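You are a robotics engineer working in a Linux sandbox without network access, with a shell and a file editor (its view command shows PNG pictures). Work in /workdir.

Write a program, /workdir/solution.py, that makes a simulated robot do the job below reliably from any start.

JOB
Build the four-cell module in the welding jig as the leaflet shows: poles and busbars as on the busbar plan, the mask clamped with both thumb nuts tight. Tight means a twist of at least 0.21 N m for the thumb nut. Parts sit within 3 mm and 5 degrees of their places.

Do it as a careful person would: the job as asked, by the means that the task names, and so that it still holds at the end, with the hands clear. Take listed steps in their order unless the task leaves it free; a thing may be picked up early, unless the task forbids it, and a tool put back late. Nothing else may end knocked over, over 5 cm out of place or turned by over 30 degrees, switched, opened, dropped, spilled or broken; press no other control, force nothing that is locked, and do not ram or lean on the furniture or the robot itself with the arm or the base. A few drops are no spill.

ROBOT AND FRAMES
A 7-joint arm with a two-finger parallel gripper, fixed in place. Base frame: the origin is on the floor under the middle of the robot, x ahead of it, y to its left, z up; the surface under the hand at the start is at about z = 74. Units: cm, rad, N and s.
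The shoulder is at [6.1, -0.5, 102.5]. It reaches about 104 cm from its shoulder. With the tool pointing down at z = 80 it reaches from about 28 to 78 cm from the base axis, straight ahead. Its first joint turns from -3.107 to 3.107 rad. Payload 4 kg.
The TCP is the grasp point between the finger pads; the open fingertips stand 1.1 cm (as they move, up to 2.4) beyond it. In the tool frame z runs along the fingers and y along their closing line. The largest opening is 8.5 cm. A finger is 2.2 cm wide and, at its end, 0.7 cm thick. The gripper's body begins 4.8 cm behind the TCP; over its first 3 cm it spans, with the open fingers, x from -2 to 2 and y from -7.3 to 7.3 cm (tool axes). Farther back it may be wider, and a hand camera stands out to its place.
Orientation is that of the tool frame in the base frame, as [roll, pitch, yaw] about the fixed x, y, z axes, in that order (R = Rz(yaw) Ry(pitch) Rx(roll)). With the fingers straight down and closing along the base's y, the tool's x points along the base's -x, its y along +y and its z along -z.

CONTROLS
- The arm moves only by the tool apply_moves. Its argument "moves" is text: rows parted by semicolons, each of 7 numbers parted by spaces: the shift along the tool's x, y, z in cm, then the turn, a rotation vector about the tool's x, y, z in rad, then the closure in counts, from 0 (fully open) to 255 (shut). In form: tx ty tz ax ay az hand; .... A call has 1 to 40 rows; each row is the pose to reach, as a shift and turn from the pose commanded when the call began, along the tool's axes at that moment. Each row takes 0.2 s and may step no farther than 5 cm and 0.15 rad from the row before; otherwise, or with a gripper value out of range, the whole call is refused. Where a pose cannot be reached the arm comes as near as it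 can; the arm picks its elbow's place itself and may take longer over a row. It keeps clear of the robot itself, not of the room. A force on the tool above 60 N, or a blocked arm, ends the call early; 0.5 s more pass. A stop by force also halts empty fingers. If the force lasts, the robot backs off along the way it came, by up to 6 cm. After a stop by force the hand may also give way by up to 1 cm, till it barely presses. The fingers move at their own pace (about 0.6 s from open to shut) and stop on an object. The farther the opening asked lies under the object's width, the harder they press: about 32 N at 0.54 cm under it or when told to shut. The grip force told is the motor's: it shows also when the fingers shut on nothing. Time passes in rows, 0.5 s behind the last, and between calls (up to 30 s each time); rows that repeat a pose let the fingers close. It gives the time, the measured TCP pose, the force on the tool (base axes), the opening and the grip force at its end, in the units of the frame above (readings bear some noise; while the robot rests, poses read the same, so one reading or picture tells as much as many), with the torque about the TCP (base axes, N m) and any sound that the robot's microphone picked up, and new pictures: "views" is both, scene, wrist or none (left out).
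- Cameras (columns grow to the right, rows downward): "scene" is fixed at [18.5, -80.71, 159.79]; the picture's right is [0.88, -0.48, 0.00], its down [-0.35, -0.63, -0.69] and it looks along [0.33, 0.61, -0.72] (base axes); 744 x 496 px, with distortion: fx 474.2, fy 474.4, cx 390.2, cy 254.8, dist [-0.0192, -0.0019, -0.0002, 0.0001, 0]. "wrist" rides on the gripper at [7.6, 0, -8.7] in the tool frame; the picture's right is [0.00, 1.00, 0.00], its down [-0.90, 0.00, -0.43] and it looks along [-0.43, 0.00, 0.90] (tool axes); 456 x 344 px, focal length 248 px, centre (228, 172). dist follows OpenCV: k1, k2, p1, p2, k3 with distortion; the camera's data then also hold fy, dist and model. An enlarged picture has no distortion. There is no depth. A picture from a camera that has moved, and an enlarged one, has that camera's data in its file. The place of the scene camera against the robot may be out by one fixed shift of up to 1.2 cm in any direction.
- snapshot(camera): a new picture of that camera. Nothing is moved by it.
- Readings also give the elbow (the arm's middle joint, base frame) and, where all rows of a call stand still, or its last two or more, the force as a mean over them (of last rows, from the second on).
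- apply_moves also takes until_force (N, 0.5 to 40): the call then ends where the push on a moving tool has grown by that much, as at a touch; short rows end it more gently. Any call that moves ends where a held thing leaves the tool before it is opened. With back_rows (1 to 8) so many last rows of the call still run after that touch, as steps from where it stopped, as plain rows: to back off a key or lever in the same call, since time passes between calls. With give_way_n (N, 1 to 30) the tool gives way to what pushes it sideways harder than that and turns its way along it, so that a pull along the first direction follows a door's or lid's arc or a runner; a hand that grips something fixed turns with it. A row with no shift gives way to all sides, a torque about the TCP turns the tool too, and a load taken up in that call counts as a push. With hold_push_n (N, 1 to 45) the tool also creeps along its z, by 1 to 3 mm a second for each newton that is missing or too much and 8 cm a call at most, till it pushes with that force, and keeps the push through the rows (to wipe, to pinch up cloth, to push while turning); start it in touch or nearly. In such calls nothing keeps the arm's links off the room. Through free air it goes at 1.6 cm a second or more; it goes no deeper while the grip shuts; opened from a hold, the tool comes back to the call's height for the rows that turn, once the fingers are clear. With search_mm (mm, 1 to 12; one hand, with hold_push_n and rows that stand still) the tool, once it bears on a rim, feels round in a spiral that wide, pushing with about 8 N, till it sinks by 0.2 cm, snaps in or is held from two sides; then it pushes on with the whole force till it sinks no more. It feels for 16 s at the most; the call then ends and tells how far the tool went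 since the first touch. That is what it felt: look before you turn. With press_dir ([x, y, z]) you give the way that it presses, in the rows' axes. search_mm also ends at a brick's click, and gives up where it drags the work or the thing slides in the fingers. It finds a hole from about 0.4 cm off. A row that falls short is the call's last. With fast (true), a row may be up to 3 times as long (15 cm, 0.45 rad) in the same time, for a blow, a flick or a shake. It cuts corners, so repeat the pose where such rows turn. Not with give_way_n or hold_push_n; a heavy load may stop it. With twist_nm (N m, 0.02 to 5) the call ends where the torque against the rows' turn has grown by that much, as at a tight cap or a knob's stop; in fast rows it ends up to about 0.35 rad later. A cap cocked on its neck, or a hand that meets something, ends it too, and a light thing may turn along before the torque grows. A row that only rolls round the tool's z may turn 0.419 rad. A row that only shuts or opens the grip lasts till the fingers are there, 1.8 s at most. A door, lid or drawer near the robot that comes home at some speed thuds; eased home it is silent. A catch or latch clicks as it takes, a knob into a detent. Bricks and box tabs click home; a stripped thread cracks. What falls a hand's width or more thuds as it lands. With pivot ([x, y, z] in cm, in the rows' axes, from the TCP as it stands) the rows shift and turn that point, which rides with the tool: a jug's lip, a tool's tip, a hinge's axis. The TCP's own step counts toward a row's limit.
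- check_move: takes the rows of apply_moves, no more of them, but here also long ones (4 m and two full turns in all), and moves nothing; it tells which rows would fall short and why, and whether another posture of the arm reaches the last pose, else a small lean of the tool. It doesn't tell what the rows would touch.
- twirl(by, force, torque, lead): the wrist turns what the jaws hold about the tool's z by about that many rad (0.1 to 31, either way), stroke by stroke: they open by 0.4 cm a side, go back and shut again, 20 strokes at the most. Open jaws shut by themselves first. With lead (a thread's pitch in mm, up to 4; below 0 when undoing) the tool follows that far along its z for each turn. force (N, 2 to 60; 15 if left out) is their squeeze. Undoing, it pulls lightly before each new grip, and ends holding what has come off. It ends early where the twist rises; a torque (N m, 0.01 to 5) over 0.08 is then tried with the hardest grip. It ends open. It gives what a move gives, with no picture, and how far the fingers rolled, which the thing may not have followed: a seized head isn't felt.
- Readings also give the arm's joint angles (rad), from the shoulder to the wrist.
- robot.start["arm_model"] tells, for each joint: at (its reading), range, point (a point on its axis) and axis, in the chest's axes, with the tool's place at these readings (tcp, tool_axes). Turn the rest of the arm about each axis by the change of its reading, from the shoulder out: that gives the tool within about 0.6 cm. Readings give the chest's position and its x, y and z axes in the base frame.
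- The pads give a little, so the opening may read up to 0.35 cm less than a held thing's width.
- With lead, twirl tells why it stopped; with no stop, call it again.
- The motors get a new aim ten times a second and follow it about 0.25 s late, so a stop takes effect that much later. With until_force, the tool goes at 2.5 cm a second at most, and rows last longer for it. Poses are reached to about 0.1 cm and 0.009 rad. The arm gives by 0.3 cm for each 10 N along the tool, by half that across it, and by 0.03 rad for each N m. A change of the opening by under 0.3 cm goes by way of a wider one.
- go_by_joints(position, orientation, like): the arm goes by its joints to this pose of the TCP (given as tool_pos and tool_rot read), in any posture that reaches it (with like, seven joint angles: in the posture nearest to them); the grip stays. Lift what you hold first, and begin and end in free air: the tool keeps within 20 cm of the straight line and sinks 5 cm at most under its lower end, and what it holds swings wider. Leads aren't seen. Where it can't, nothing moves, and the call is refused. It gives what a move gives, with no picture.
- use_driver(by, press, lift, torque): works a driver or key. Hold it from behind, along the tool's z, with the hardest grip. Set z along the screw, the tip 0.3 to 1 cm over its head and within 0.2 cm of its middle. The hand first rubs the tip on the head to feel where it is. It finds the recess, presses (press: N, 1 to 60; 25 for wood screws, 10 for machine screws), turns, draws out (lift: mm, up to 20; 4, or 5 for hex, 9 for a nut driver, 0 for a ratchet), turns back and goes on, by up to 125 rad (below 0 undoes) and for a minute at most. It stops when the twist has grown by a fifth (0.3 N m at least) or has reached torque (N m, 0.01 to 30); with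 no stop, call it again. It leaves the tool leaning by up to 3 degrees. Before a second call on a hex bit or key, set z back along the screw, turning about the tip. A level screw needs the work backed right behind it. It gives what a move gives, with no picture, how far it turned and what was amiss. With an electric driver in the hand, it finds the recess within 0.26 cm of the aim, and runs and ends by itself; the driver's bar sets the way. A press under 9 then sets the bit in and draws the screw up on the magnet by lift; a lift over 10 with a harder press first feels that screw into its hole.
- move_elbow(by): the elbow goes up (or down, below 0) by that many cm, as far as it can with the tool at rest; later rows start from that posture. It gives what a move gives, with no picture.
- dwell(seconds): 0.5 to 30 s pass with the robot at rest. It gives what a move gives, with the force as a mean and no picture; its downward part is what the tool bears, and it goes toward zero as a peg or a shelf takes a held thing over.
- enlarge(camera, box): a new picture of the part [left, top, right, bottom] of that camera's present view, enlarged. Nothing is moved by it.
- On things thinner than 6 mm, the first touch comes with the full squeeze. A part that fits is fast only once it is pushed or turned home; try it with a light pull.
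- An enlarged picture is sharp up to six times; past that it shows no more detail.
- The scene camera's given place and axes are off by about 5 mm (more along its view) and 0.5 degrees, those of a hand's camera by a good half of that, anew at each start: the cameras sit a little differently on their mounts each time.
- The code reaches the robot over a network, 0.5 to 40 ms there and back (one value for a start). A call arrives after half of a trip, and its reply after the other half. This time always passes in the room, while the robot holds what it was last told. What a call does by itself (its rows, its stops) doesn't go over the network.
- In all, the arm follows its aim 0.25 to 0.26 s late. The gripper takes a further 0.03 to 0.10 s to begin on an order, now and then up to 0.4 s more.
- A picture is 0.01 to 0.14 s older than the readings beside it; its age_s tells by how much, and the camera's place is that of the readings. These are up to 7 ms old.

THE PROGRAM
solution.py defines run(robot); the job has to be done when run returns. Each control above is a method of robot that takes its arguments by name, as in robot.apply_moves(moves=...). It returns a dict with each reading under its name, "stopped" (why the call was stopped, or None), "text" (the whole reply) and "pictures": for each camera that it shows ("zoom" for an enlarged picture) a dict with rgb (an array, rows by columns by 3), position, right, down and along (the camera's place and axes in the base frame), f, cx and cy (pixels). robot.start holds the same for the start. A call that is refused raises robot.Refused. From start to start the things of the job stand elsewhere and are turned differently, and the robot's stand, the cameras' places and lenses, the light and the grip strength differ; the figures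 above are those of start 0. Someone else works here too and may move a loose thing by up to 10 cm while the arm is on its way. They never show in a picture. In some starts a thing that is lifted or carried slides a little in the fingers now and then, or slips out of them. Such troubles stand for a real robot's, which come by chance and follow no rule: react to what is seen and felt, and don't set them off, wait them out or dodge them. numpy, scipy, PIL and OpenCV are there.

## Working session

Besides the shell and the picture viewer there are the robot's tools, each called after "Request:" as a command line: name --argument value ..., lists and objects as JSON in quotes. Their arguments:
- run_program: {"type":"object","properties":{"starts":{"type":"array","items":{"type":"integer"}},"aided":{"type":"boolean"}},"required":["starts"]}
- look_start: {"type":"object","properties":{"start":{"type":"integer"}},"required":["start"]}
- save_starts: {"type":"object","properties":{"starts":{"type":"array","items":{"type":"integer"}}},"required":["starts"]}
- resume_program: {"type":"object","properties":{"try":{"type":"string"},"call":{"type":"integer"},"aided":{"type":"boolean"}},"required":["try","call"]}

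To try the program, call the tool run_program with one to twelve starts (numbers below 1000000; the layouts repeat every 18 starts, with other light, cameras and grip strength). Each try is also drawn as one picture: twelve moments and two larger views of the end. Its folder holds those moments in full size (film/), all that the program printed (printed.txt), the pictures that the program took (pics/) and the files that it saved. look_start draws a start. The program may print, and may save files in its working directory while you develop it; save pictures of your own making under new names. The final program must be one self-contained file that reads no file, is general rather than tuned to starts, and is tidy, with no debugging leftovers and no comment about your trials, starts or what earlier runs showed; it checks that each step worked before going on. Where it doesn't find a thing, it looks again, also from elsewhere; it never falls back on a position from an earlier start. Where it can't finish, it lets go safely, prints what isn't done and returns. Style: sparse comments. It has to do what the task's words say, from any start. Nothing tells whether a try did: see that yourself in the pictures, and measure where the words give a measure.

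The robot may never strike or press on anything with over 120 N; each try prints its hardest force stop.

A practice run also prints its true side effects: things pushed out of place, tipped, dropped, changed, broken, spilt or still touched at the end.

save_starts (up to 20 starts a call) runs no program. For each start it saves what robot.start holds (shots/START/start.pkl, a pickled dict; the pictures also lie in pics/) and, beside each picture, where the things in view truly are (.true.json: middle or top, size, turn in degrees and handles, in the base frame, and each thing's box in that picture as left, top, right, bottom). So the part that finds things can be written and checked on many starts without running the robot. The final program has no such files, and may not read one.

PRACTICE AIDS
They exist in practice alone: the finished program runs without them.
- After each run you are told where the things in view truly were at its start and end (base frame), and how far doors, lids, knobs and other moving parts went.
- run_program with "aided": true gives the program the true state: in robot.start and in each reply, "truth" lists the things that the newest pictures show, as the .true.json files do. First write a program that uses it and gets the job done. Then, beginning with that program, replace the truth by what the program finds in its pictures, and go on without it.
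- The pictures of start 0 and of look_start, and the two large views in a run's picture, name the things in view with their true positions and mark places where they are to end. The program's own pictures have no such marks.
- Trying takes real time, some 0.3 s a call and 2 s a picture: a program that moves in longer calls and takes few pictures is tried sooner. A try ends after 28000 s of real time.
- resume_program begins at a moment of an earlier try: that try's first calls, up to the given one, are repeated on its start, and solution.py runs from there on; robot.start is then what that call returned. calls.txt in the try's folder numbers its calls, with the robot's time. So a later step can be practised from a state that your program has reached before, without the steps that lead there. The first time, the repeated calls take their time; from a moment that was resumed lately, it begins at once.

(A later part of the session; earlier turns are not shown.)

```bash
cd /workdir/dev && ls -la && wc -l *.py && cat a_base.py b_arm.py
```

```text
total 56568
drwxr-xr-x 2 agent agent     4096 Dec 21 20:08 .
drwxr-xr-x 8 agent agent     4096 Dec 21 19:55 ..
-rw-r--r-- 1 agent agent     2477 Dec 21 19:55 a_base.py
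-rw-r--r-- 1 agent agent     6596 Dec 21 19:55 b_arm.py
-rw-r--r-- 1 agent agent    16636 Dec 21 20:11 c_vision.py
-rw-r--r-- 1 agent agent     9557 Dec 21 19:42 d_shapes.py
-rw-r--r-- 1 agent agent 41931388 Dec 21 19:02 data0.pkl
-rw-r--r-- 1 agent agent 15702737 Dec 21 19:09 data1.pkl
-rw-r--r-- 1 agent agent    13857 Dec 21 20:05 e_find.py
-rw-r--r-- 1 agent agent     1886 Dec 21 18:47 explib.py
-rw-r--r-- 1 agent agent     3857 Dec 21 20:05 f_bench.py
-rw-r--r-- 1 agent agent     1536 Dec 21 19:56 find_all.py
-rw-r--r-- 1 agent agent      278 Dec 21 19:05 fix0.pkl
-rw-r--r-- 1 agent agent     7749 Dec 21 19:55 g_move.py
-rw-r--r-- 1 agent agent    13362 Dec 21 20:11 h_handle.py
-rw-r--r-- 1 agent agent     4922 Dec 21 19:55 i_job.py
-rwxr-xr-x 1 agent agent      123 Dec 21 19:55 make.sh
-rw-r--r-- 1 agent agent      537 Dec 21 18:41 mont.py
-rw-r--r-- 1 agent agent      703 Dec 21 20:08 plan_all.py
-rw-r--r-- 1 agent agent     4976 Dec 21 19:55 tools.py
-rw-r--r-- 1 agent agent    40928 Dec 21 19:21 truth.pkl
-rw-r--r-- 1 agent agent      960 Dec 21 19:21 truth.py
-rw-r--r-- 1 agent agent     4056 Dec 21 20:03 world0.pkl
-rw-r--r-- 1 agent agent     4072 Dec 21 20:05 world1.pkl
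-rw-r--r-- 1 agent agent     4024 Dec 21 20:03 world10.pkl
-rw-r--r-- 1 agent agent     4088 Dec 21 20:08 world11.pkl
-rw-r--r-- 1 agent agent     4040 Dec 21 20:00 world12.pkl
-rw-r--r-- 1 agent agent     4056 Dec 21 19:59 world13.pkl
-rw-r--r-- 1 agent agent     4056 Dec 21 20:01 world14.pkl
-rw-r--r-- 1 agent agent     4104 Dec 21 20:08 world15.pkl
-rw-r--r-- 1 agent agent     4088 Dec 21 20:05 world16.pkl
-rw-r--r-- 1 agent agent     4088 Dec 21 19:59 world17.pkl
-rw-r--r-- 1 agent agent     4088 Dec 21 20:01 world2.pkl
-rw-r--r-- 1 agent agent     4072 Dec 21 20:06 world3.pkl
-rw-r--r-- 1 agent agent     4104 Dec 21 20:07 world4.pkl
-rw-r--r-- 1 agent agent     4040 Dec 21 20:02 world5.pkl
-rw-r--r-- 1 agent agent     4088 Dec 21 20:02 world6.pkl
-rw-r--r-- 1 agent agent     4040 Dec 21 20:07 world7.pkl
-rw-r--r-- 1 agent agent     3873 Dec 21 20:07 world8.pkl
-rw-r--r-- 1 agent agent     4056 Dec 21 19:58 world9.pkl
-rw-r--r-- 1 agent agent     2918 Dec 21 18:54 x_data.py
-rw-r--r-- 1 agent agent     1497 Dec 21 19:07 x_data2.py
-rw-r--r-- 1 agent agent      800 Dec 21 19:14 x_data3.py
-rw-r--r-- 1 agent agent     4732 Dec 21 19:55 x_dev.py
  106 a_base.py
  147 b_arm.py
  341 c_vision.py
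  222 d_shapes.py
  257 e_find.py
   38 explib.py
   75 f_bench.py
   22 find_all.py
  153 g_move.py
  256 h_handle.py
  108 i_job.py
   12 mont.py
   12 plan_all.py
   84 tools.py
   16 truth.py
   47 x_data.py
   21 x_data2.py
   12 x_data3.py
   85 x_dev.py
 2014 total
"""Builds the four-cell module in the welding jig. Units: cm, rad, N."""
import collections
import functools
import itertools

import cv2
import numpy as np
from scipy.spatial.transform import Rotation

PI = np.pi
EX, EY, EZ = np.eye(3)


class Trouble(Exception):
    """A step did not work out."""


# ---------------------------------------------------------------- geometry

def unit(v):
    v = np.asarray(v, float)
    return v / np.maximum(np.linalg.norm(v, axis=-1, keepdims=True), 1e-12)


def wrap(angle):
    return (angle + PI) % (2 * PI) - PI


def rot(vector):
    return cv2.Rodrigues(np.asarray(vector, float))[0]


def rotvec(matrix):
    return Rotation.from_matrix(matrix).as_rotvec()


def pose(position=(0, 0, 0), rotation=None):
    T = np.eye(4)
    T[:3, 3] = position
    if rotation is not None:
        T[:3, :3] = rotation
    return T


def inv(T):
    return pose(-T[:3, :3].T @ T[:3, 3], T[:3, :3].T)


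def apply(T, points):
    return np.asarray(points, float) @ T[:3, :3].T + T[:3, 3]


def shifted(T, shift):
    return pose(T[:3, 3] + shift, T[:3, :3])


def turned(T, vector, about):
    R = rot(vector)
    return pose(about + R @ (T[:3, 3] - about), R @ T[:3, :3])


def gap(A, B):
    """Distance and angle between two poses."""
    cosine = (np.trace(A[:3, :3].T @ B[:3, :3]) - 1) / 2
    return np.linalg.norm(A[:3, 3] - B[:3, 3]), np.arccos(np.clip(cosine, -1, 1))


def blend(A, B, share):
    R = rot(share * rotvec(B[:3, :3] @ A[:3, :3].T)) @ A[:3, :3]
    return pose(A[:3, 3] + share * (B[:3, 3] - A[:3, 3]), R)


def dense(path, step=1.0):
    """The poses of a path with others between them."""
    poses = [path[0]]
    for A, B in zip(path, path[1:]):
        distance, angle = gap(A, B)
        count = int(max(distance, angle * 12) / step) + 1
        poses += [blend(A, B, (i + 1) / count) for i in range(count)]
    return np.array(poses)


def backed(T, distance):
    return shifted(T, -distance * T[:3, 2])


def lean(T):
    """The angle between a tool pose and straight down."""
    return np.arccos(np.clip(-T[..., 2, 2], -1, 1))


def axes(z, y):
    z = unit(z)
    y = unit(y - np.dot(y, z) * z)
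    return np.column_stack([np.cross(y, z), y, z])


def heading(angle):
    return np.array([np.cos(angle), np.sin(angle), 0.0])


def aligning(a, b):
    """The smallest turn that takes direction a to direction b."""
    axis = np.cross(a, b)
    return unit(axis) * np.arctan2(np.linalg.norm(axis), np.dot(a, b))


# ---------------------------------------------------------------- the arm

MAX_OPENING = 8.5
CAMERA_MOUNT = pose([7.64, 0, -8.64], axes([-0.4305, 0, 0.9026], np.array([-0.9026, 0, -0.4305])))


def closure(opening):
    return int(round(np.interp(opening, [0, 0.81, 1.87, 3.53, 5.23, 6.85, 8.51], [255, 230, 200, 150, 100, 50, 0])))


def tip_reach(opening):
    """How far the fingertips stand beyond the TCP."""
    return np.sqrt(5.715 ** 2 - (opening / 2 - 0.5) ** 2) - 3.25


class Arm:
    """Moves to poses given in the base frame and keeps track of the commanded pose."""

    def __init__(self, robot):
        self.robot = robot
        self.reply = robot.start
        self.aim = self.measured()
        self.grip = closure(self.width)
        model = robot.start["arm_model"]
        points = np.array(model["point"])
        self.shoulder = np.array(robot.start["chest position"]) + points[1] * [1, 0, 1]
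        self.upper = np.linalg.norm(points[3] - points[1])
        self.fore = np.linalg.norm(points[5] - points[3])
        self.hand = np.linalg.norm(np.array(model["tcp"]) - points[5])

    @property
    def width(self):
        return self.reply["width"]

    @property
    def force(self):
        return np.array(self.reply["ft_force"])

    def measured(self):
        return pose(self.reply["tool_pos"], Rotation.from_euler("xyz", self.reply["tool_rot"]).as_matrix())

    def forearm(self, position, z):
        """Shoulder-to-wrist distance and the forearm's direction, with the elbow up."""
        span = position - self.hand * z - self.shoulder
        length = np.linalg.norm(span)
        along = span / length
        up = unit(EZ - along[2] * along)
        cosine = np.clip((self.fore ** 2 + length ** 2 - self.upper ** 2) / (2 * self.fore * length), -1, 1)
        return length, along * cosine - up * np.sqrt(1 - cosine ** 2)

    def spin(self, T):
        """About the last joint's angle at this pose."""
        z = T[:3, 2]
        hinge = unit(np.cross(z, self.forearm(T[:3, 3], z)[1]))
        return -np.arctan2(np.cross(hinge, T[:3, 1]) @ z, hinge @ T[:3, 1])

    def with_spin(self, position, z, spin):
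        hinge = unit(np.cross(z, self.forearm(position, z)[1]))
        return pose(position, axes(z, rot(-spin * z) @ hinge))

    def reaches(self, T, margin=0.0):
        position, z = T[:3, 3], T[:3, 2]
        length, forearm = self.forearm(position, z)
        bend = np.arccos(np.clip(forearm @ z, -1, 1))
        wrist = position - self.hand * z
        camera = apply(T, CAMERA_MOUNT[:3, 3])
        return bool(25.5 + margin < length < self.upper + self.fore - 0.7 - margin and 0.4 < bend < 1.95
                    and np.linalg.norm((wrist - self.shoulder)[:2]) > 15
                    and min(np.linalg.norm((p - self.shoulder)[:2]) for p in (position, camera)) > 17)

    def allows(self, T, margin=0.0):
        return self.reaches(T, margin) and abs(self.spin(T)) < 2.85

    def outward(self, position):
        return unit((position - self.shoulder) * [1, 1, 0])

    def present_spin(self):
        joint = self.reply["joint angles"][6]
        return joint + wrap(self.spin(self.aim) - joint)

    def send(self, poses, grips=None, **options):
        """One call of rows. Returns whether it ran to its end."""
        back = inv(self.aim)
        rows = []
        for T, grip in zip(poses, grips or [self.grip] * len(poses)):
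            step = back @ T
            rows.append("%.4f %.4f %.4f %.5f %.5f %.5f %d" % (*step[:3, 3], *rotvec(step[:3, :3]), grip))
            self.grip = grip
        self.reply = self.robot.apply_moves(moves="; ".join(rows), **options)
        now = self.measured()
        distance, angle = gap(now, poses[-1])
        fine = not self.reply["stopped"] and "out of reach" not in self.reply["text"]
        guided = "hold_push_n" in options or "give_way_n" in options
        if not fine or guided or distance > 1.0 or angle > 0.06:
            self.aim = now
            return fine and guided
        self.aim = poses[-1] if np.linalg.norm(self.force) > 5 else blend(poses[-1], now, 0.15)
        return True

    def follow(self, path, speed=3.5, **options):
        """Runs along a dense list of poses, easing in and out; speed is in cm a row."""
        poses = [self.aim] + list(path)
        lengths = [max(d / speed, a / min(0.135, speed * 0.06), 1e-6)
                   for d, a in (gap(A, B) for A, B in zip(poses, poses[1:]))]
        marks = np.r_[0, np.cumsum(lengths)]
        count = int(np.ceil(marks[-1] + (2 if speed > 1 and marks[-1] > 0.3 else 0)))
        pace = np.minimum(np.minimum(np.arange(1, count + 1), np.arange(count, 0, -1)) / 3, 1)
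        if speed <= 1:
            pace[:] = 1
        rows = []
        for mark in np.cumsum(pace) / pace.sum() * marks[-1]:
            i = min(np.searchsorted(marks, mark, side="right"), len(lengths)) - 1
            rows.append(blend(poses[i], poses[i + 1], (mark - marks[i]) / lengths[i]))
        return all(self.send(rows[i:i + 40], **options) for i in range(0, len(rows), 40))

    def line(self, T, speed=2.5, **options):
        return self.follow([T], speed, **options)

    def arc(self, A, B, spin_a, spin_b, bow=(0, 0)):
        """Poses from A to B round the shoulder, the last joint turning evenly; bow bends them outward and up."""
        a, b = A[:3, 3] - self.shoulder, B[:3, 3] - self.shoulder
        ends = np.array([[np.hypot(v[0], v[1]), np.arctan2(v[1], v[0]), v[2]] for v in (a, b)])
        za, zb = (rot(-end[1] * EZ) @ T[:3, 2] for end, T in zip(ends, (A, B)))
        count = int(max(np.linalg.norm(a - b) / 3, abs(spin_a - spin_b) / 0.15, np.linalg.norm(za - zb) / 0.1)) + 1
        path = []
        for share in np.arange(1, count + 1) / count:
            bend = np.sin(PI * share) ** 0.7 * np.array([bow[0], 0, bow[1]])
            radius, angle, height = ends[0] + share * (ends[1] - ends[0]) + bend
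            z = rot(angle * EZ) @ unit(za + share * (zb - za))
            path.append(self.with_spin(self.shoulder + radius * heading(angle) + height * EZ, z,
                                       spin_a + share * (spin_b - spin_a)))
        return path

    def set_opening(self, opening):
        self.send([self.aim] * 3, [closure(opening)] * 3)

    def run(self, control, **arguments):
        """A control that moves the arm by itself."""
        self.reply = getattr(self.robot, control)(**arguments)
        self.aim = self.measured()
        return self.reply

    def rest(self, seconds=0.5):
        self.reply = self.robot.dwell(seconds=seconds)
        return self.force
```

```bash
cd /workdir/dev && cat c_vision.py d_shapes.py
```

```text
# ---------------------------------------------------------------- pictures and shapes

class View:
    """One wrist picture. `fix` is the camera's true pose against the one it reports."""

    fix = np.eye(4)
    gain = np.ones(3)

    def __init__(self, picture, opening):
        self.rgb = picture["rgb"]
        self.f = picture["f"]
        self.centre = np.array([picture["cx"], picture["cy"]]) - 0.5
        self.size = np.array(self.rgb.shape[1::-1])
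        self.reported = pose(picture["position"], axes(picture["along"], np.array(picture["down"])))
        self.tool = self.reported @ inv(CAMERA_MOUNT)
        self.opening = opening
        self.cache = {}

    @property
    def pose(self):
        return self.reported @ View.fix

    @property
    def eye(self):
        return self.pose[:3, 3]

    def project(self, points):
        local = apply(inv(self.pose), points)
        depth = np.maximum(local[..., 2], 1e-3)
        return local[..., :2] / depth[..., None] * self.f + self.centre, depth

    def rays(self, pixels):
        flat = (np.asarray(pixels, float) - self.centre) / self.f
        return unit(np.concatenate([flat, np.ones_like(flat[..., :1])], -1)) @ self.pose[:3, :3].T

    def on_level(self, pixels, height):
        rays = self.rays(pixels)
        return self.eye + rays * ((height - self.eye[2]) / np.minimum(rays[..., 2], -1e-3))[..., None]

    def inside(self, pixels, border=2):
        return np.all((pixels >= border) & (pixels <= self.size - 1 - border), axis=-1)

    def smooth(self):
        if "smooth" not in self.cache:
            self.cache["smooth"] = cv2.GaussianBlur(16 * np.sqrt(self.rgb.astype(np.float32) + 4), (0, 0), 0.7)
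        return self.cache["smooth"]


def sample(image, pixels):
    """Bilinear values of an image at an array of pixel positions."""
    flat = pixels.reshape(-1, 2).astype(np.float32)
    padded = np.zeros((-(-max(len(flat), 1) // 256) * 256, 2), np.float32)
    padded[:len(flat)] = flat
    values = cv2.remap(image, padded.reshape(-1, 256, 2), None, cv2.INTER_LINEAR, borderMode=cv2.BORDER_REPLICATE)
    return values.reshape((-1,) + image.shape[2:])[:len(flat)].reshape(pixels.shape[:-1] + image.shape[2:])


class Shape:
    """A thing's edges, its solid blocks and its coloured faces, in its own frame."""

    def __init__(self, name, step=0.4):
        self.name, self.step = name, step
        self.rows, self.blocks, self.spots = [], [], []

    def add(self, points, tangents, a, b, radius, weight, side=0):
        count = len(points)
        columns = [np.broadcast_to(v, (count, 3)) for v in (points, tangents, a, b)]
        self.rows.append(np.hstack(columns + [np.tile([radius, weight, side], (count, 1))]))

    def spread(self, p, q, margin):
        p, q = np.asarray(p, float), np.asarray(q, float)
        length = np.linalg.norm(q - p)
        count = max(1, int(length / self.step + 0.37))
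        marks = margin + (np.arange(count) + 0.5) / count * (length - 2 * margin)
        return p + marks[:, None] * unit(q - p), unit(q - p)

    def line(self, p, q, a, b=None, radius=0.0, weight=1.0):
        """An edge between faces with normals a and b, or a painted line on face a."""
        self.add(*self.spread(p, q, radius), a, a if b is None else b, radius, weight)

    def ring(self, centre, radius, normal=EZ, wall=0, count=12, weight=1.0):
        """A circle on a face: the rim of a boss (wall 1), of a hole (-1) or a painted one."""
        out = np.array([heading(2 * PI * (i + 0.5) / count) for i in range(count)])
        self.add(centre + radius * out, np.cross(EZ, out), normal, wall * out if wall else normal, 0, weight)

    def sides(self, p, q, radius, weight=1.0):
        """The two outlines of a round bar."""
        for side in (1, -1):
            self.add(*self.spread(p, q, 0), EZ, EZ, radius, weight, side)

    def block(self, low, high, round_=False):
        low, high = np.minimum(low, high), np.maximum(low, high)
        self.blocks.append(np.r_[(low + high) / 2, (high - low) / 2, round_])

    def box(self, low, high, radius=0.0, weight=1.0, bottom=True):
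        self.block(low, high)
        corners = np.sort([low, high], axis=0)
        for k, i, j in itertools.product(range(3), (0, 1), (0, 1)):
            m, n = (k + 1) % 3, (k + 2) % 3
            p = corners[0].copy()
            p[m], p[n] = corners[i, m], corners[j, n]
            q = p.copy()
            q[k] = corners[1, k]
            a, b = np.eye(3)[m] * (2 * i - 1), np.eye(3)[n] * (2 * j - 1)
            if bottom or min(a[2], b[2]) > -1:
                self.line(p, q, a, b, radius, weight)

    def rod(self, x, y, low, high, radius, weight=1.0, cap=1.0):
        self.block([x - radius, y - radius, low], [x + radius, y + radius, high], True)
        if weight:
            self.sides([x, y, low], [x, y, high], radius, weight)
        if cap:
            self.ring(np.array([x, y, high]), radius, EZ, 1, weight=cap)

    def paint(self, colour, low, high, normal, step=0.6):
        ranges = [a + (np.arange(n) + 0.5) / n * (b - a)
                  for a, b in zip(low, high) for n in [max(1, round(abs(b - a) / step))]]
        points = np.array(list(itertools.product(*ranges)))
        self.spots.append(np.hstack([points, np.tile(np.r_[normal, colour], (len(points), 1))]))

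    def done(self):
        self.rows = np.vstack(self.rows) if self.rows else np.zeros((0, 15))
        self.spots = np.vstack(self.spots) if self.spots else np.zeros((0, 7))
        self.blocks = np.array(self.blocks)
        self.halves = self.blocks[:, 3:6] * (1 - self.blocks[:, 6:] * [0.18, 0.18, 0])
        self.low = (self.blocks[:, :3] - self.blocks[:, 3:6]).min(0)
        self.high = (self.blocks[:, :3] + self.blocks[:, 3:6]).max(0)
        self.middle = (self.low + self.high) / 2
        self.radius = np.linalg.norm(self.high - self.low) / 2
        return self


class Body:
    """A shape at a pose: in the base frame, or in the tool frame while it is held."""

    def __init__(self, shape, T, held=False):
        self.shape, self.T, self.held = shape, T, held
        self.score = 0.0

    def seen_from(self, view):
        return view.tool @ self.T if self.held else self.T

    @property
    def middle(self):
        return apply(self.T, self.shape.middle)


def clearance(shape, poses, bodies, cap=3.0):
    """For each pose of the shape, its gap to the nearest of the bodies (below zero where they overlap)."""
    poses = np.reshape(poses, (-1, 4, 4))
    result = np.full(len(poses), float(cap))
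    halves = shape.halves
    middles = poses[:, :3, :3] @ shape.middle + poses[:, :3, 3]
    for body in bodies:
        spans = np.linalg.norm(middles - body.middle, axis=1)
        near = np.flatnonzero(spans < shape.radius + body.shape.radius + cap)
        if not len(near):
            continue
        local = inv(body.T) @ poses[near]
        centres = shape.blocks[:, :3] @ local[:, :3, :3].transpose(0, 2, 1) + local[:, None, :3, 3]
        extents = halves @ np.abs(local[:, :3, :3]).transpose(0, 2, 1)
        apart = centres[:, :, None] - body.shape.blocks[:, :3]
        gaps = (np.abs(apart) - extents[:, :, None] - body.shape.halves).max(3)
        p, i, k = np.nonzero(gaps < cap)
        R, t, a, b = local[p, :3, :3], apart[p, i, k], body.shape.halves[k], halves[i]
        Q = np.abs(R)
        faces = np.abs(np.einsum("ni,nij->nj", t, R)) - np.einsum("ni,nij->nj", a, Q) - b
        one, two = [1, 2, 0], [2, 0, 1]
        edges = (np.abs(t[:, two, None] * R[:, one] - t[:, one, None] * R[:, two])
                 - a[:, one, None] * Q[:, two] - a[:, two, None] * Q[:, one]
                 - b[:, None, one] * Q[:, :, two] - b[:, None, two] * Q[:, :, one])
        edges = np.where(Q < 0.999, edges / np.sqrt(np.maximum(1 - Q * Q, 1e-6)), -np.inf)
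        np.minimum.at(result, near[p], np.maximum(gaps[p, i, k], np.maximum(faces.max(1), edges.max((1, 2)))))
    return result


def lowest(shape, T):
    return np.min(apply(T, shape.blocks[:, :3])[:, 2] - shape.blocks[:, 3:6] @ np.abs(T[2, :3]))


def blocked(points, eye, shape, T, grow):
    """Which points the shape hides from the eye."""
    back = inv(T)
    start, end = apply(back, points), apply(back, eye)
    hidden = np.zeros(len(points), bool)
    way = end - start
    share = np.clip(np.sum((shape.middle - start) * way, 1) / np.sum(way * way, 1), 0, 1)
    near = np.linalg.norm(start + share[:, None] * way - shape.middle, axis=1) < shape.radius + abs(grow) * 2
    if not near.any():
        return hidden
    way = way[near]
    skip = (0.04 + 2.5 * max(grow, 0)) / np.linalg.norm(way, axis=1)[:, None]
    way = np.where(np.abs(way) < 1e-9, 1e-9, way)[:, None]
    start = start[near, None] - shape.blocks[:, :3]
    half = np.maximum(shape.blocks[:, 3:6] + grow, 1e-3)
    a, b = (-half - start) / way, (half - start) / way
    enter, leave = np.minimum(a, b).max(2), np.maximum(a, b).min(2)
    rods = shape.blocks[:, 6] > 0
    if rods.any():
        s, w = start[:, rods, :2], way[..., :2]
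        ww = np.sum(w * w, 2)
        mid = -np.sum(s * w, 2) / ww
        spare = mid ** 2 - (np.sum(s * s, 2) - half[rods, 0] ** 2) / ww
        chord = np.where(spare > 0, np.sqrt(np.abs(spare)), -1)
        enter[:, rods] = np.maximum(enter[:, rods], mid - chord)
        leave[:, rods] = np.minimum(leave[:, rods], mid + chord)
    hidden[near] = np.any(np.minimum(leave, 1) > np.maximum(enter, skip), axis=1)
    return hidden


def in_sight(points, view, others, own=None):
    """Which points lie in the picture and are hidden neither by the hand nor by the other bodies."""
    pixels, depth = view.project(points)
    clear = view.inside(pixels) & (depth > 2)
    screens = [(hand_shape(view.opening), view.tool, 0.05)]
    screens += [(body.shape, body.seen_from(view), -0.02 if body is own else 0.04) for body in others
                if body.shape is not TABLE]
    for shape, T, grow in screens:
        if clear.any():
            clear[clear] = ~blocked(points[clear], view.eye, shape, T, grow)
    return clear


def outline(shape, T, eye):
    """The shape's edge points as seen from the eye, in its own frame: points, tangents and weights."""
    rows = shape.rows
    points, tangents, a, b = rows[:, 0:3], rows[:, 3:6], rows[:, 6:9], rows[:, 9:12]
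    radius, weight, side = rows[:, 12:13], rows[:, 13], rows[:, 14:15]
    sight = unit(apply(inv(T), eye) - points)
    front_a, front_b = np.sum(a * sight, 1), np.sum(b * sight, 1)
    across = np.cross(tangents, sight)
    slant = np.linalg.norm(across, axis=1)
    across = unit(across)
    painted = np.sum(a * b, 1) > 0.99
    crease = (front_a > 0) & (front_b > 0) & ~painted
    out = np.where(crease[:, None], unit(a + b), across * np.sign(np.sum(across * (a + b), 1))[:, None])
    moved = np.where(side != 0, points + radius * side * across, points + radius * (out - a - b))
    shows = (side[:, 0] != 0) | (np.maximum(front_a, front_b) > 0.15)
    return moved, tangents, weight * shows * (slant > 0.2) * np.where(crease, 0.3, 1.0)


class Edges:
    """The steps in a picture that lie near a body's predicted edges."""

    def __init__(self, body, view, scene, reach):
        self.body, self.view = body, view
        T = body.seen_from(view)
        points, tangents, weight = outline(body.shape, T, view.eye)
        keep = weight > 0
        keep[keep] = in_sight(apply(T, points[keep]), view, [b for b in scene if b is not body] + [body], body)
        self.index = np.flatnonzero(keep)
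        self.points, self.weight = points[keep], weight[keep]
        self.count = len(self.points)
        if not self.count:
            return
        pixels, depth = view.project(apply(T, self.points))
        along = unit(view.project(apply(T, self.points + 0.01 * tangents[keep]))[0] - pixels)
        self.pixels, self.normal, self.scale = pixels, along[:, ::-1] * [1, -1], depth / view.f
        span = int(np.clip(reach / self.scale.min(), 2, 45)) + 2
        offsets = np.arange(-span, span + 1.0)
        grid = pixels[:, None] + offsets[:, None] * self.normal[:, None]
        profile = sum(sample(view.smooth(), grid + s * along[:, None]) for s in (-1.5, 0, 1.5)) / 3
        slope = np.linalg.norm(profile[:, 2:] - profile[:, :-2], axis=2) / 2
        left, mid, right = slope[:, :-2], slope[:, 1:-1], slope[:, 2:]
        place = offsets[2:-2] + 0.5 * (left - right) / np.minimum(left - 2 * mid + right, -1e-6)
        peak = (mid > left) & (mid >= right) & (mid > 2.0) & view.inside(grid[:, 2:-2], 1)
        peak &= np.abs(place) <= np.maximum(reach / self.scale, 2)[:, None]
        strength = np.where(peak, mid, 0)
        best = np.argsort(-strength, axis=1)[:, :4]
        self.strength, self.place = (np.take_along_axis(v, best, 1) for v in (strength, place))
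        self.trust = np.sqrt(self.strength / (self.strength[:, :1] + 1e-6)) * np.minimum(self.strength / 6, 1)

    def misses(self, tolerance):
        """World points, their distances (cm) from the likeliest steps, and how far these count."""
        world = apply(self.body.seen_from(self.view), self.points)
        moved = np.sum((self.view.project(world)[0] - self.pixels) * self.normal, 1)
        miss = (moved[:, None] - self.place) * self.scale[:, None]
        width = np.maximum(tolerance, 0.6 * self.scale)[:, None]
        liking = self.trust / (1 + (miss / width) ** 2)
        pick = np.argmax(liking, 1)[:, None]
        miss, liking = (np.take_along_axis(v, pick, 1)[:, 0] for v in (miss, liking))
        return world, miss, liking

    def pull(self, world):
        """Change of the miss for a shift of each world point."""
        camera = self.view.pose
        local = apply(inv(camera), world)
        tilt = -np.sum(self.normal * local[:, :2], 1) / local[:, 2]
        return np.column_stack([self.normal, tilt]) @ camera[:3, :3].T


FREE = np.array([2.0, 2.0, 2.0, 0.5, 0.5, 0.5])
LEVEL = np.array([2.0, 2.0, 0.05, 0.001, 0.001, 0.5])
MOUNT = np.array([0.3, 0.3, 0.3, 0.006, 0.006, 0.006])


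def offset(T, origin, about):
    return np.r_[apply(T, about) - apply(origin, about), rotvec(T[:3, :3] @ origin[:3, :3].T)]


def fit(bodies, views, scene=(), reaches=(0.5, 0.25, 0.12), slack=FREE, anchors=None, calibrate=False):
    """Moves the bodies (and, to calibrate, the camera) till their edges lie on those in the pictures.

    `slack` is how far each of a pose's six numbers may be expected to lie from the anchor pose.
    Each body's score becomes the share of its edges that were found.
    """
    anchors = anchors or [body.T.copy() for body in bodies]
    size = 6 * len(bodies) + 6
    stiffness = np.r_[np.tile(slack, len(bodies)), MOUNT if calibrate else np.full(6, 1e-7)] ** -2.0
    found = []
    for reach in reaches:
        found = [(i, Edges(body, view, scene, reach)) for i, body in enumerate(bodies) for view in views]
        found = [(i, edges) for i, edges in found if edges.count]
        for tolerance in reach * np.array([0.7, 0.45, 0.3, 0.25]):
            drift = [offset(body.T, anchor, body.shape.middle) for body, anchor in zip(bodies, anchors)]
            drift.append(offset(View.fix, np.eye(4), np.zeros(3)) * calibrate)
            H, g = np.diag(stiffness), stiffness * np.concatenate(drift)
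            for i, edges in found:
                world, miss, liking = edges.misses(tolerance)
                pull, body, view = edges.pull(world), bodies[i], edges.view
                frame = view.tool[:3, :3] if body.held else np.eye(3)
                lever = world - apply(body.seen_from(view), body.shape.middle)
                J = np.zeros((edges.count, size))
                J[:, 6 * i:6 * i + 6] = np.hstack([pull @ frame, np.cross(lever, pull) @ frame])
                frame = view.reported[:3, :3]
                J[:, -6:] = -np.hstack([pull @ frame, np.cross(world - view.eye, pull) @ frame])
                weight = edges.weight * liking ** 2 / (0.06 ** 2 + edges.scale ** 2)
                H += J.T @ (J * weight[:, None])
                g += J.T @ (weight * miss)
            step = -np.linalg.solve(H, g).reshape(-1, 6)
            for body, change in zip(bodies, step):
                body.T = shifted(turned(body.T, change[3:], body.middle), change[:3])
            if calibrate:
                View.fix = pose(View.fix[:3, 3] + step[-1, :3], rot(step[-1, 3:]) @ View.fix[:3, :3])
    for i, body in enumerate(bodies):
        mine = [edges for j, edges in found if j == i]
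        body.evidence = sum(edges.weight.sum() for edges in mine)
        body.score = sum(edges.weight @ edges.misses(0.06)[2] for edges in mine) / (body.evidence + 3)
    return found



# ---------------------------------------------------------------- the things

GREEN, BLUE, RED, BLACK, CREAM, ORANGE, METAL, BRASS, COPPER, WHITE, HOLE = range(11)
CELL_SEATS = (4.62, 1.54, -1.54, -4.62)
PLATE_SEATS = (7.22, -7.22)
SLOT_SEATS = (3.08, 0.0, -3.08)
POST_SEATS = (10.76, -10.76)
POLE_ROW = 1.6
WALL_TOP, STACK_TOP, BOSS_TOP, PIN_TOP, STUD_TOP = 4.44, 11.0, 11.4, 12.0, 14.95


@functools.cache
def gripper_shape(opening, whole):
    s = Shape("hand")
    tip, y = tip_reach(opening), opening / 2
    for k in (1, -1):
        s.block([-1.1, k * y, tip - 3.8], [1.1, k * (y + 0.7), tip])
        s.block([-0.8, k * y, tip - 3.8], [0.8, k * (y + 1.4), tip - 0.7])
        s.block([-1.6, k * (y + 0.2), tip - 7], [1.6, k * (y + 3.0), tip - 3.8])
    span = 6.3 + 0.14 * opening
    s.block([-2, -span, -9.6], [2, span, -4.8])
    if whole:
        s.block([-3.8, -4.2, -20], [3.8, 4.2, -7.8])
        s.block([-5.7, -1.6, -12.4], [-3.7, 1.6, -8.5])
        s.block([3.7, -1.5, -13.3], [9.8, 1.5, -8.2])
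        s.block([0, -4.6, -17.3], [7.7, 4.6, -13.3])
        s.block([-4.8, -4.8, -36], [4.8, 4.8, -20])
    return s.done()


def hand_shape(opening, whole=False):
    """The fingers and the palm; the whole hand also has the camera and the wrist."""
    return gripper_shape(round(float(opening), 1), whole)


def plain_shape(name, low, high):
    s = Shape(name)
    s.block(low, high)
    return s.done()


def jig_shape():
    s = Shape("jig", 0.5)
    s.box([-6.7, -13.4, -1.2], [5.0, 13.4, 0], 0.05, 0.5, bottom=False)
    s.paint(METAL, [-6, 10, 0], [4.5, 13, 0], EZ, 1.5)
    s.paint(METAL, [-6, -13, 0], [4.5, -10, 0], EZ, 1.5)
    s.paint(METAL, [-1.5, -7, 0], [1.5, 7, 0], EZ, 1.5)
    for x in (-6.34, -4.39):
        s.line([x, -6.16, 0], [x, 6.16, 0], EZ, weight=0.5)
    for y in (-6.16, 6.16):
        s.line([-6.34, y, 0], [-4.39, y, 0], EZ, weight=0.5)
    for k, y in enumerate(CELL_SEATS):
        s.paint(BLACK if k % 2 else RED, [-6.1, y - 1.3, 0], [-4.6, y + 1.3, 0], EZ)
    for k in (1, -1):
        s.block([k * 3.17, -9.43, 0], [k * 3.97, 9.43, WALL_TOP])
        s.block([-3.17, k * 8.49, 0], [3.17, k * 9.43, WALL_TOP])
        s.paint(CREAM, [k * 3.5, -9, WALL_TOP], [k * 3.5, 9, WALL_TOP], EZ, 1)
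        s.paint(CREAM, [-3, k * 8.96, WALL_TOP], [3, k * 8.96, WALL_TOP], EZ, 1)
        s.line([k * 3.97, -9.43, WALL_TOP], [k * 3.97, 9.43, WALL_TOP], EZ, k * EX, 0.1)
        s.line([-3.97, k * 9.43, WALL_TOP], [3.97, k * 9.43, WALL_TOP], EZ, k * EY, 0.1)
        s.line([-3.17, k * 8.49, WALL_TOP], [3.17, k * 8.49, WALL_TOP], EZ, -k * EY, 0.1)
        for m in (1, -1):
            s.line([k * 3.97, m * 9.43, 0], [k * 3.97, m * 9.43, WALL_TOP], k * EX, m * EY, 0.1)
            s.line([k * 3.17, m * 5.95, WALL_TOP], [k * 3.17, m * 8.49, WALL_TOP], EZ, -k * EX, 0.1)
            for near, far in ((0.22, 2.86), (3.3, 5.95)):
                s.block([k * 2.77, m * near, 0], [k * 3.17, m * far, WALL_TOP])
                s.line([k * 2.77, m * near, WALL_TOP], [k * 2.77, m * far, WALL_TOP], EZ, -k * EX, 0.08)
                s.line([k * 2.77, m * near, 0], [k * 2.77, m * near, WALL_TOP], -k * EX, -m * EY, 0.06, 0.5)
                s.line([k * 2.77, m * far, 0], [k * 2.77, m * far, WALL_TOP], -k * EX, m * EY, 0.06, 0.5)
        s.rod(0, k * POST_SEATS[0], 0, 12.5, 0.88, 0.7)
        s.rod(0, k * POST_SEATS[0], 12.5, STUD_TOP, 0.375)
    return s.done()


def rack_shape():
    s = Shape("rack", 1.0)
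    s.box([-11, -11.5, -0.8], [11, 11.5, 0], 0.05, bottom=False)
    s.paint(METAL, [-10.5, -11, 0], [10.5, 11, 0], EZ, 2.5)
    pockets = [(-6, y, 1.42) for y in (-7.5, -2.5, 2.5, 7.5)] + [(6, y, 1.27) for y in (3.5, 8.5)]
    for x, y, half in pockets + [(6, y, 0.2) for y in (-1.3, -5.1, -8.9)]:
        for k in (1, -1):
            s.box([x - 2.38, y + k * half, 0], [x + 2.38, y + k * (half + 0.5), 2.2], 0.05, 0.2, bottom=False)
    return s.done()


PEDESTALS = ((-4, 7.5), (-4, 0), (-4, -7.5), (-9, 7.5), (-9, 0))


def tray_shape():
    s = Shape("tray", 1.0)
    s.box([-13.5, -12.5, -0.8], [13.5, 12.5, 0], 0.05, bottom=False)
    s.paint(METAL, [-13, -12, 0], [13, 12, 0], EZ, 2.5)
    for x, y in PEDESTALS:
        s.block([x - 0.7, y - 1.8, 0], [x + 0.7, y + 1.8, 1.0])
    return s.done()


def sign_shape(name, width, height):
    """A board that leans back by 30 degrees: x runs up its face from the lower edge, z out of it."""
    s = Shape(name, 1.2)
    y = width / 2
    s.block([0, -y, -8], [height, y, 0])
    s.line([0, -y, 0], [0, y, 0], EZ, -EX)
    s.paint(WHITE, [0.6, -y, 0], [0.6, y, 0], EZ, 3)
    s.paint(GREEN, [-1.2, -y, 1.2], [-1.2, y, 1.2], EZ, 3)
    for k in (1, -1):
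        s.line([0, k * y, 0], [height, k * y, 0], EZ, k * EY)
        s.paint(WHITE, [0, k * (y - 0.6), 0], [height, k * (y - 0.6), 0], EZ, 2)
        s.paint(GREEN, [-1, k * (y + 1.2), 0], [7, k * (y + 1.2), 0], EZ, 0.8)
    return s.done()


def upright_shape(name, thickness, width, height, colour, radius):
    s = Shape(name)
    x, y = thickness / 2, width / 2
    s.box([-x, -y, 0], [x, y, height], radius)
    for k in (1, -1):
        s.paint(colour, [k * x, 0.2 - y, 0.2], [k * x, y - 0.2, height - 0.2], k * EX, 1.8)
        if thickness > 1:
            s.paint(colour, [0.2 - x, k * y, 0.2], [x - 0.2, k * y, height - 2], k * EY, 1.3)
            s.rod(0, k * POLE_ROW, height, BOSS_TOP, 0.54, 0, 0.5)
            s.rod(0, k * POLE_ROW, BOSS_TOP, PIN_TOP, 0.25, 0.5, 0)
    return s


def cell_shape():
    s = upright_shape("cell", 2.7, 5.4, STACK_TOP, BLUE, 0.17)
    s.line([-1.23, 0.48, STACK_TOP], [1.23, 0.48, STACK_TOP], EZ)
    s.paint(BLUE, [-1.1, -2.5, 0], [1.1, 2.5, 0], -EZ, 1.3)
    for k in (1, -1):
        s.paint(RED, [k * 0.9, 0.6, STACK_TOP], [k * 0.9, 2.5, STACK_TOP], EZ)
    s.paint(RED, [-0.7, 2.7, 9.7], [0.7, 2.7, 10.5], EY)
    return s.done()


def plate_shape():
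    s = upright_shape("end plate", 2.4, 6.2, STACK_TOP, BLACK, 0.12)
    s.paint(BLACK, [-1, -2.9, 0], [1, 2.9, 0], -EZ, 1.3)
    s.paint(BLACK, [-1, -0.8, STACK_TOP], [1, 0.8, STACK_TOP], EZ, 0.9)
    for k, normal in itertools.product((1, -1), (EZ, EX, -EX)):
        s.paint(BRASS, [0, k * POLE_ROW - 0.3, 11.35], [0, k * POLE_ROW + 0.3, 11.35], normal, 0.3)
    return s.done()


def separator_shape():
    return upright_shape("separator", 0.3, 6.2, 9.8, CREAM, 0.03).done()


def pole_places():
    return [np.array([x, y, 0]) for x in CELL_SEATS + PLATE_SEATS for y in (POLE_ROW, -POLE_ROW)]


def cover_shape():
    s = Shape("cover")
    s.box([-8.4, -2.7, 0], [8.4, 2.7, 0.4], 0.02)
    for z, normal in ((0.4, EZ), (0, -EZ)):
        for place in pole_places():
            s.ring(place + z * EZ, 0.65, normal, -1, 8)
        s.paint(ORANGE, [-8.4, -0.6, z], [8.4, 0.6, z], normal, 0.8)
        for y in (-2.45, 2.45):
            s.paint(ORANGE, [-8.4, y, z], [8.4, y, z], normal, 1.5)
    return s.done()


def mask_shape():
    s = Shape("mask")
    s.box([-12.2, -2.7, 1.3], [12.2, 2.7, 1.9], 0.02)
    s.block([-7.8, -2.15, 0], [7.8, 2.15, 1.3])
    for place in pole_places():
        s.ring(place + 1.9 * EZ, 0.4, EZ, -1, 8)
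        s.paint(HOLE, place + 1.9 * EZ, place + 1.9 * EZ, EZ)
    for x in POST_SEATS:
        s.ring(np.array([x, 0, 1.9]), 0.43, EZ, -1, 10)
    for k in (1, -1):
        s.paint(METAL, [0, -0.8, 1.9], [k * 9.6, 0.8, 1.9], EZ, 1.6)
        s.paint(METAL, [k * 8.5, -2.7, 1.9], [k * 12.2, 2.7, 1.9], EZ, 2.4)
    return s.done()


def busbar_shape(name, length, span, colour, sleeve):
    s = Shape(name, 0.25)
    s.box([-length / 2, -0.9, 0], [length / 2, 0.9, 0.15], 0.02)
    s.block([-0.445, -0.9, 0.15], [0.445, 0.9, 1.1])
    for k in (1, -1):
        for z, normal in ((0.15, EZ), (0, -EZ)):
            s.ring(np.array([k * span, 0, z]), 0.36, normal, -1, 10)
            for y in (-0.62, 0.62):
                s.paint(colour, [k * 0.6, y, z], [k * length / 2, y, z], normal, 0.5)
        s.line([k * 0.445, -0.9, 1.13], [k * 0.445, 0.9, 1.13], EZ, k * EX, 0.44)
        s.paint(sleeve, [k * 0.445, -0.8, 0.3], [k * 0.445, 0.8, 0.8], k * EX, 0.4)
        arch = [(0.445, 0.15), (0.445, 0.69), (0.36, 0.95), (0.15, 1.11), (-0.15, 1.11), (-0.36, 0.95),
                (-0.445, 0.69), (-0.445, 0.15)]
        for (x0, z0), (x1, z1) in zip(arch, arch[1:]):
            s.line([x0, k * 0.9, z0], [x1, k * 0.9, z1], k * EY, unit([z1 - z0, 0, x0 - x1]), weight=0.7)
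    s.paint(sleeve, [-0.3, -0.8, 1.1], [0.3, 0.8, 1.1], EZ, 0.35)
    return s.done()


def nut_shape():
    s = Shape("thumb nut", 0.3)
    s.rod(0, 0, 0, 1.68, 1.36, 1, 0)
    for z, normal in ((1.68, EZ), (0, -EZ)):
        s.ring(z * EZ, 1.31, normal, 1, 24)
        s.ring(z * EZ, 0.42, normal, -1, 12)
        for k in range(8):
            s.paint(BRASS, 0.9 * heading(k * PI / 4) + z * EZ, 0.9 * heading(k * PI / 4) + z * EZ, normal)
    for k in range(8):
        out = heading(k * PI / 4)
        s.paint(BRASS, 1.36 * out + 0.85 * EZ, 1.36 * out + 0.85 * EZ, out)
    return s.done()


TABLE, DOT = plain_shape("table", [-100, -120, -20], [100, 120, 0]), plain_shape("dot", [-0.01] * 3, [0.01] * 3)
JIG, RACK, TRAY = jig_shape(), rack_shape(), tray_shape()
LEAFLET, PLAN = sign_shape("leaflet", 42, 30), sign_shape("plan", 30, 21.2)
CELL, PLATE, SEPARATOR = cell_shape(), plate_shape(), separator_shape()
COVER, MASK, NUT = cover_shape(), mask_shape(), nut_shape()
LINK = busbar_shape("link busbar", 4.68, 1.54, METAL, METAL)
RED_BAR = busbar_shape("red end busbar", 4.15, 1.3, COPPER, RED)
BLACK_BAR = busbar_shape("black end busbar", 4.15, 1.3, COPPER, BLACK)
```

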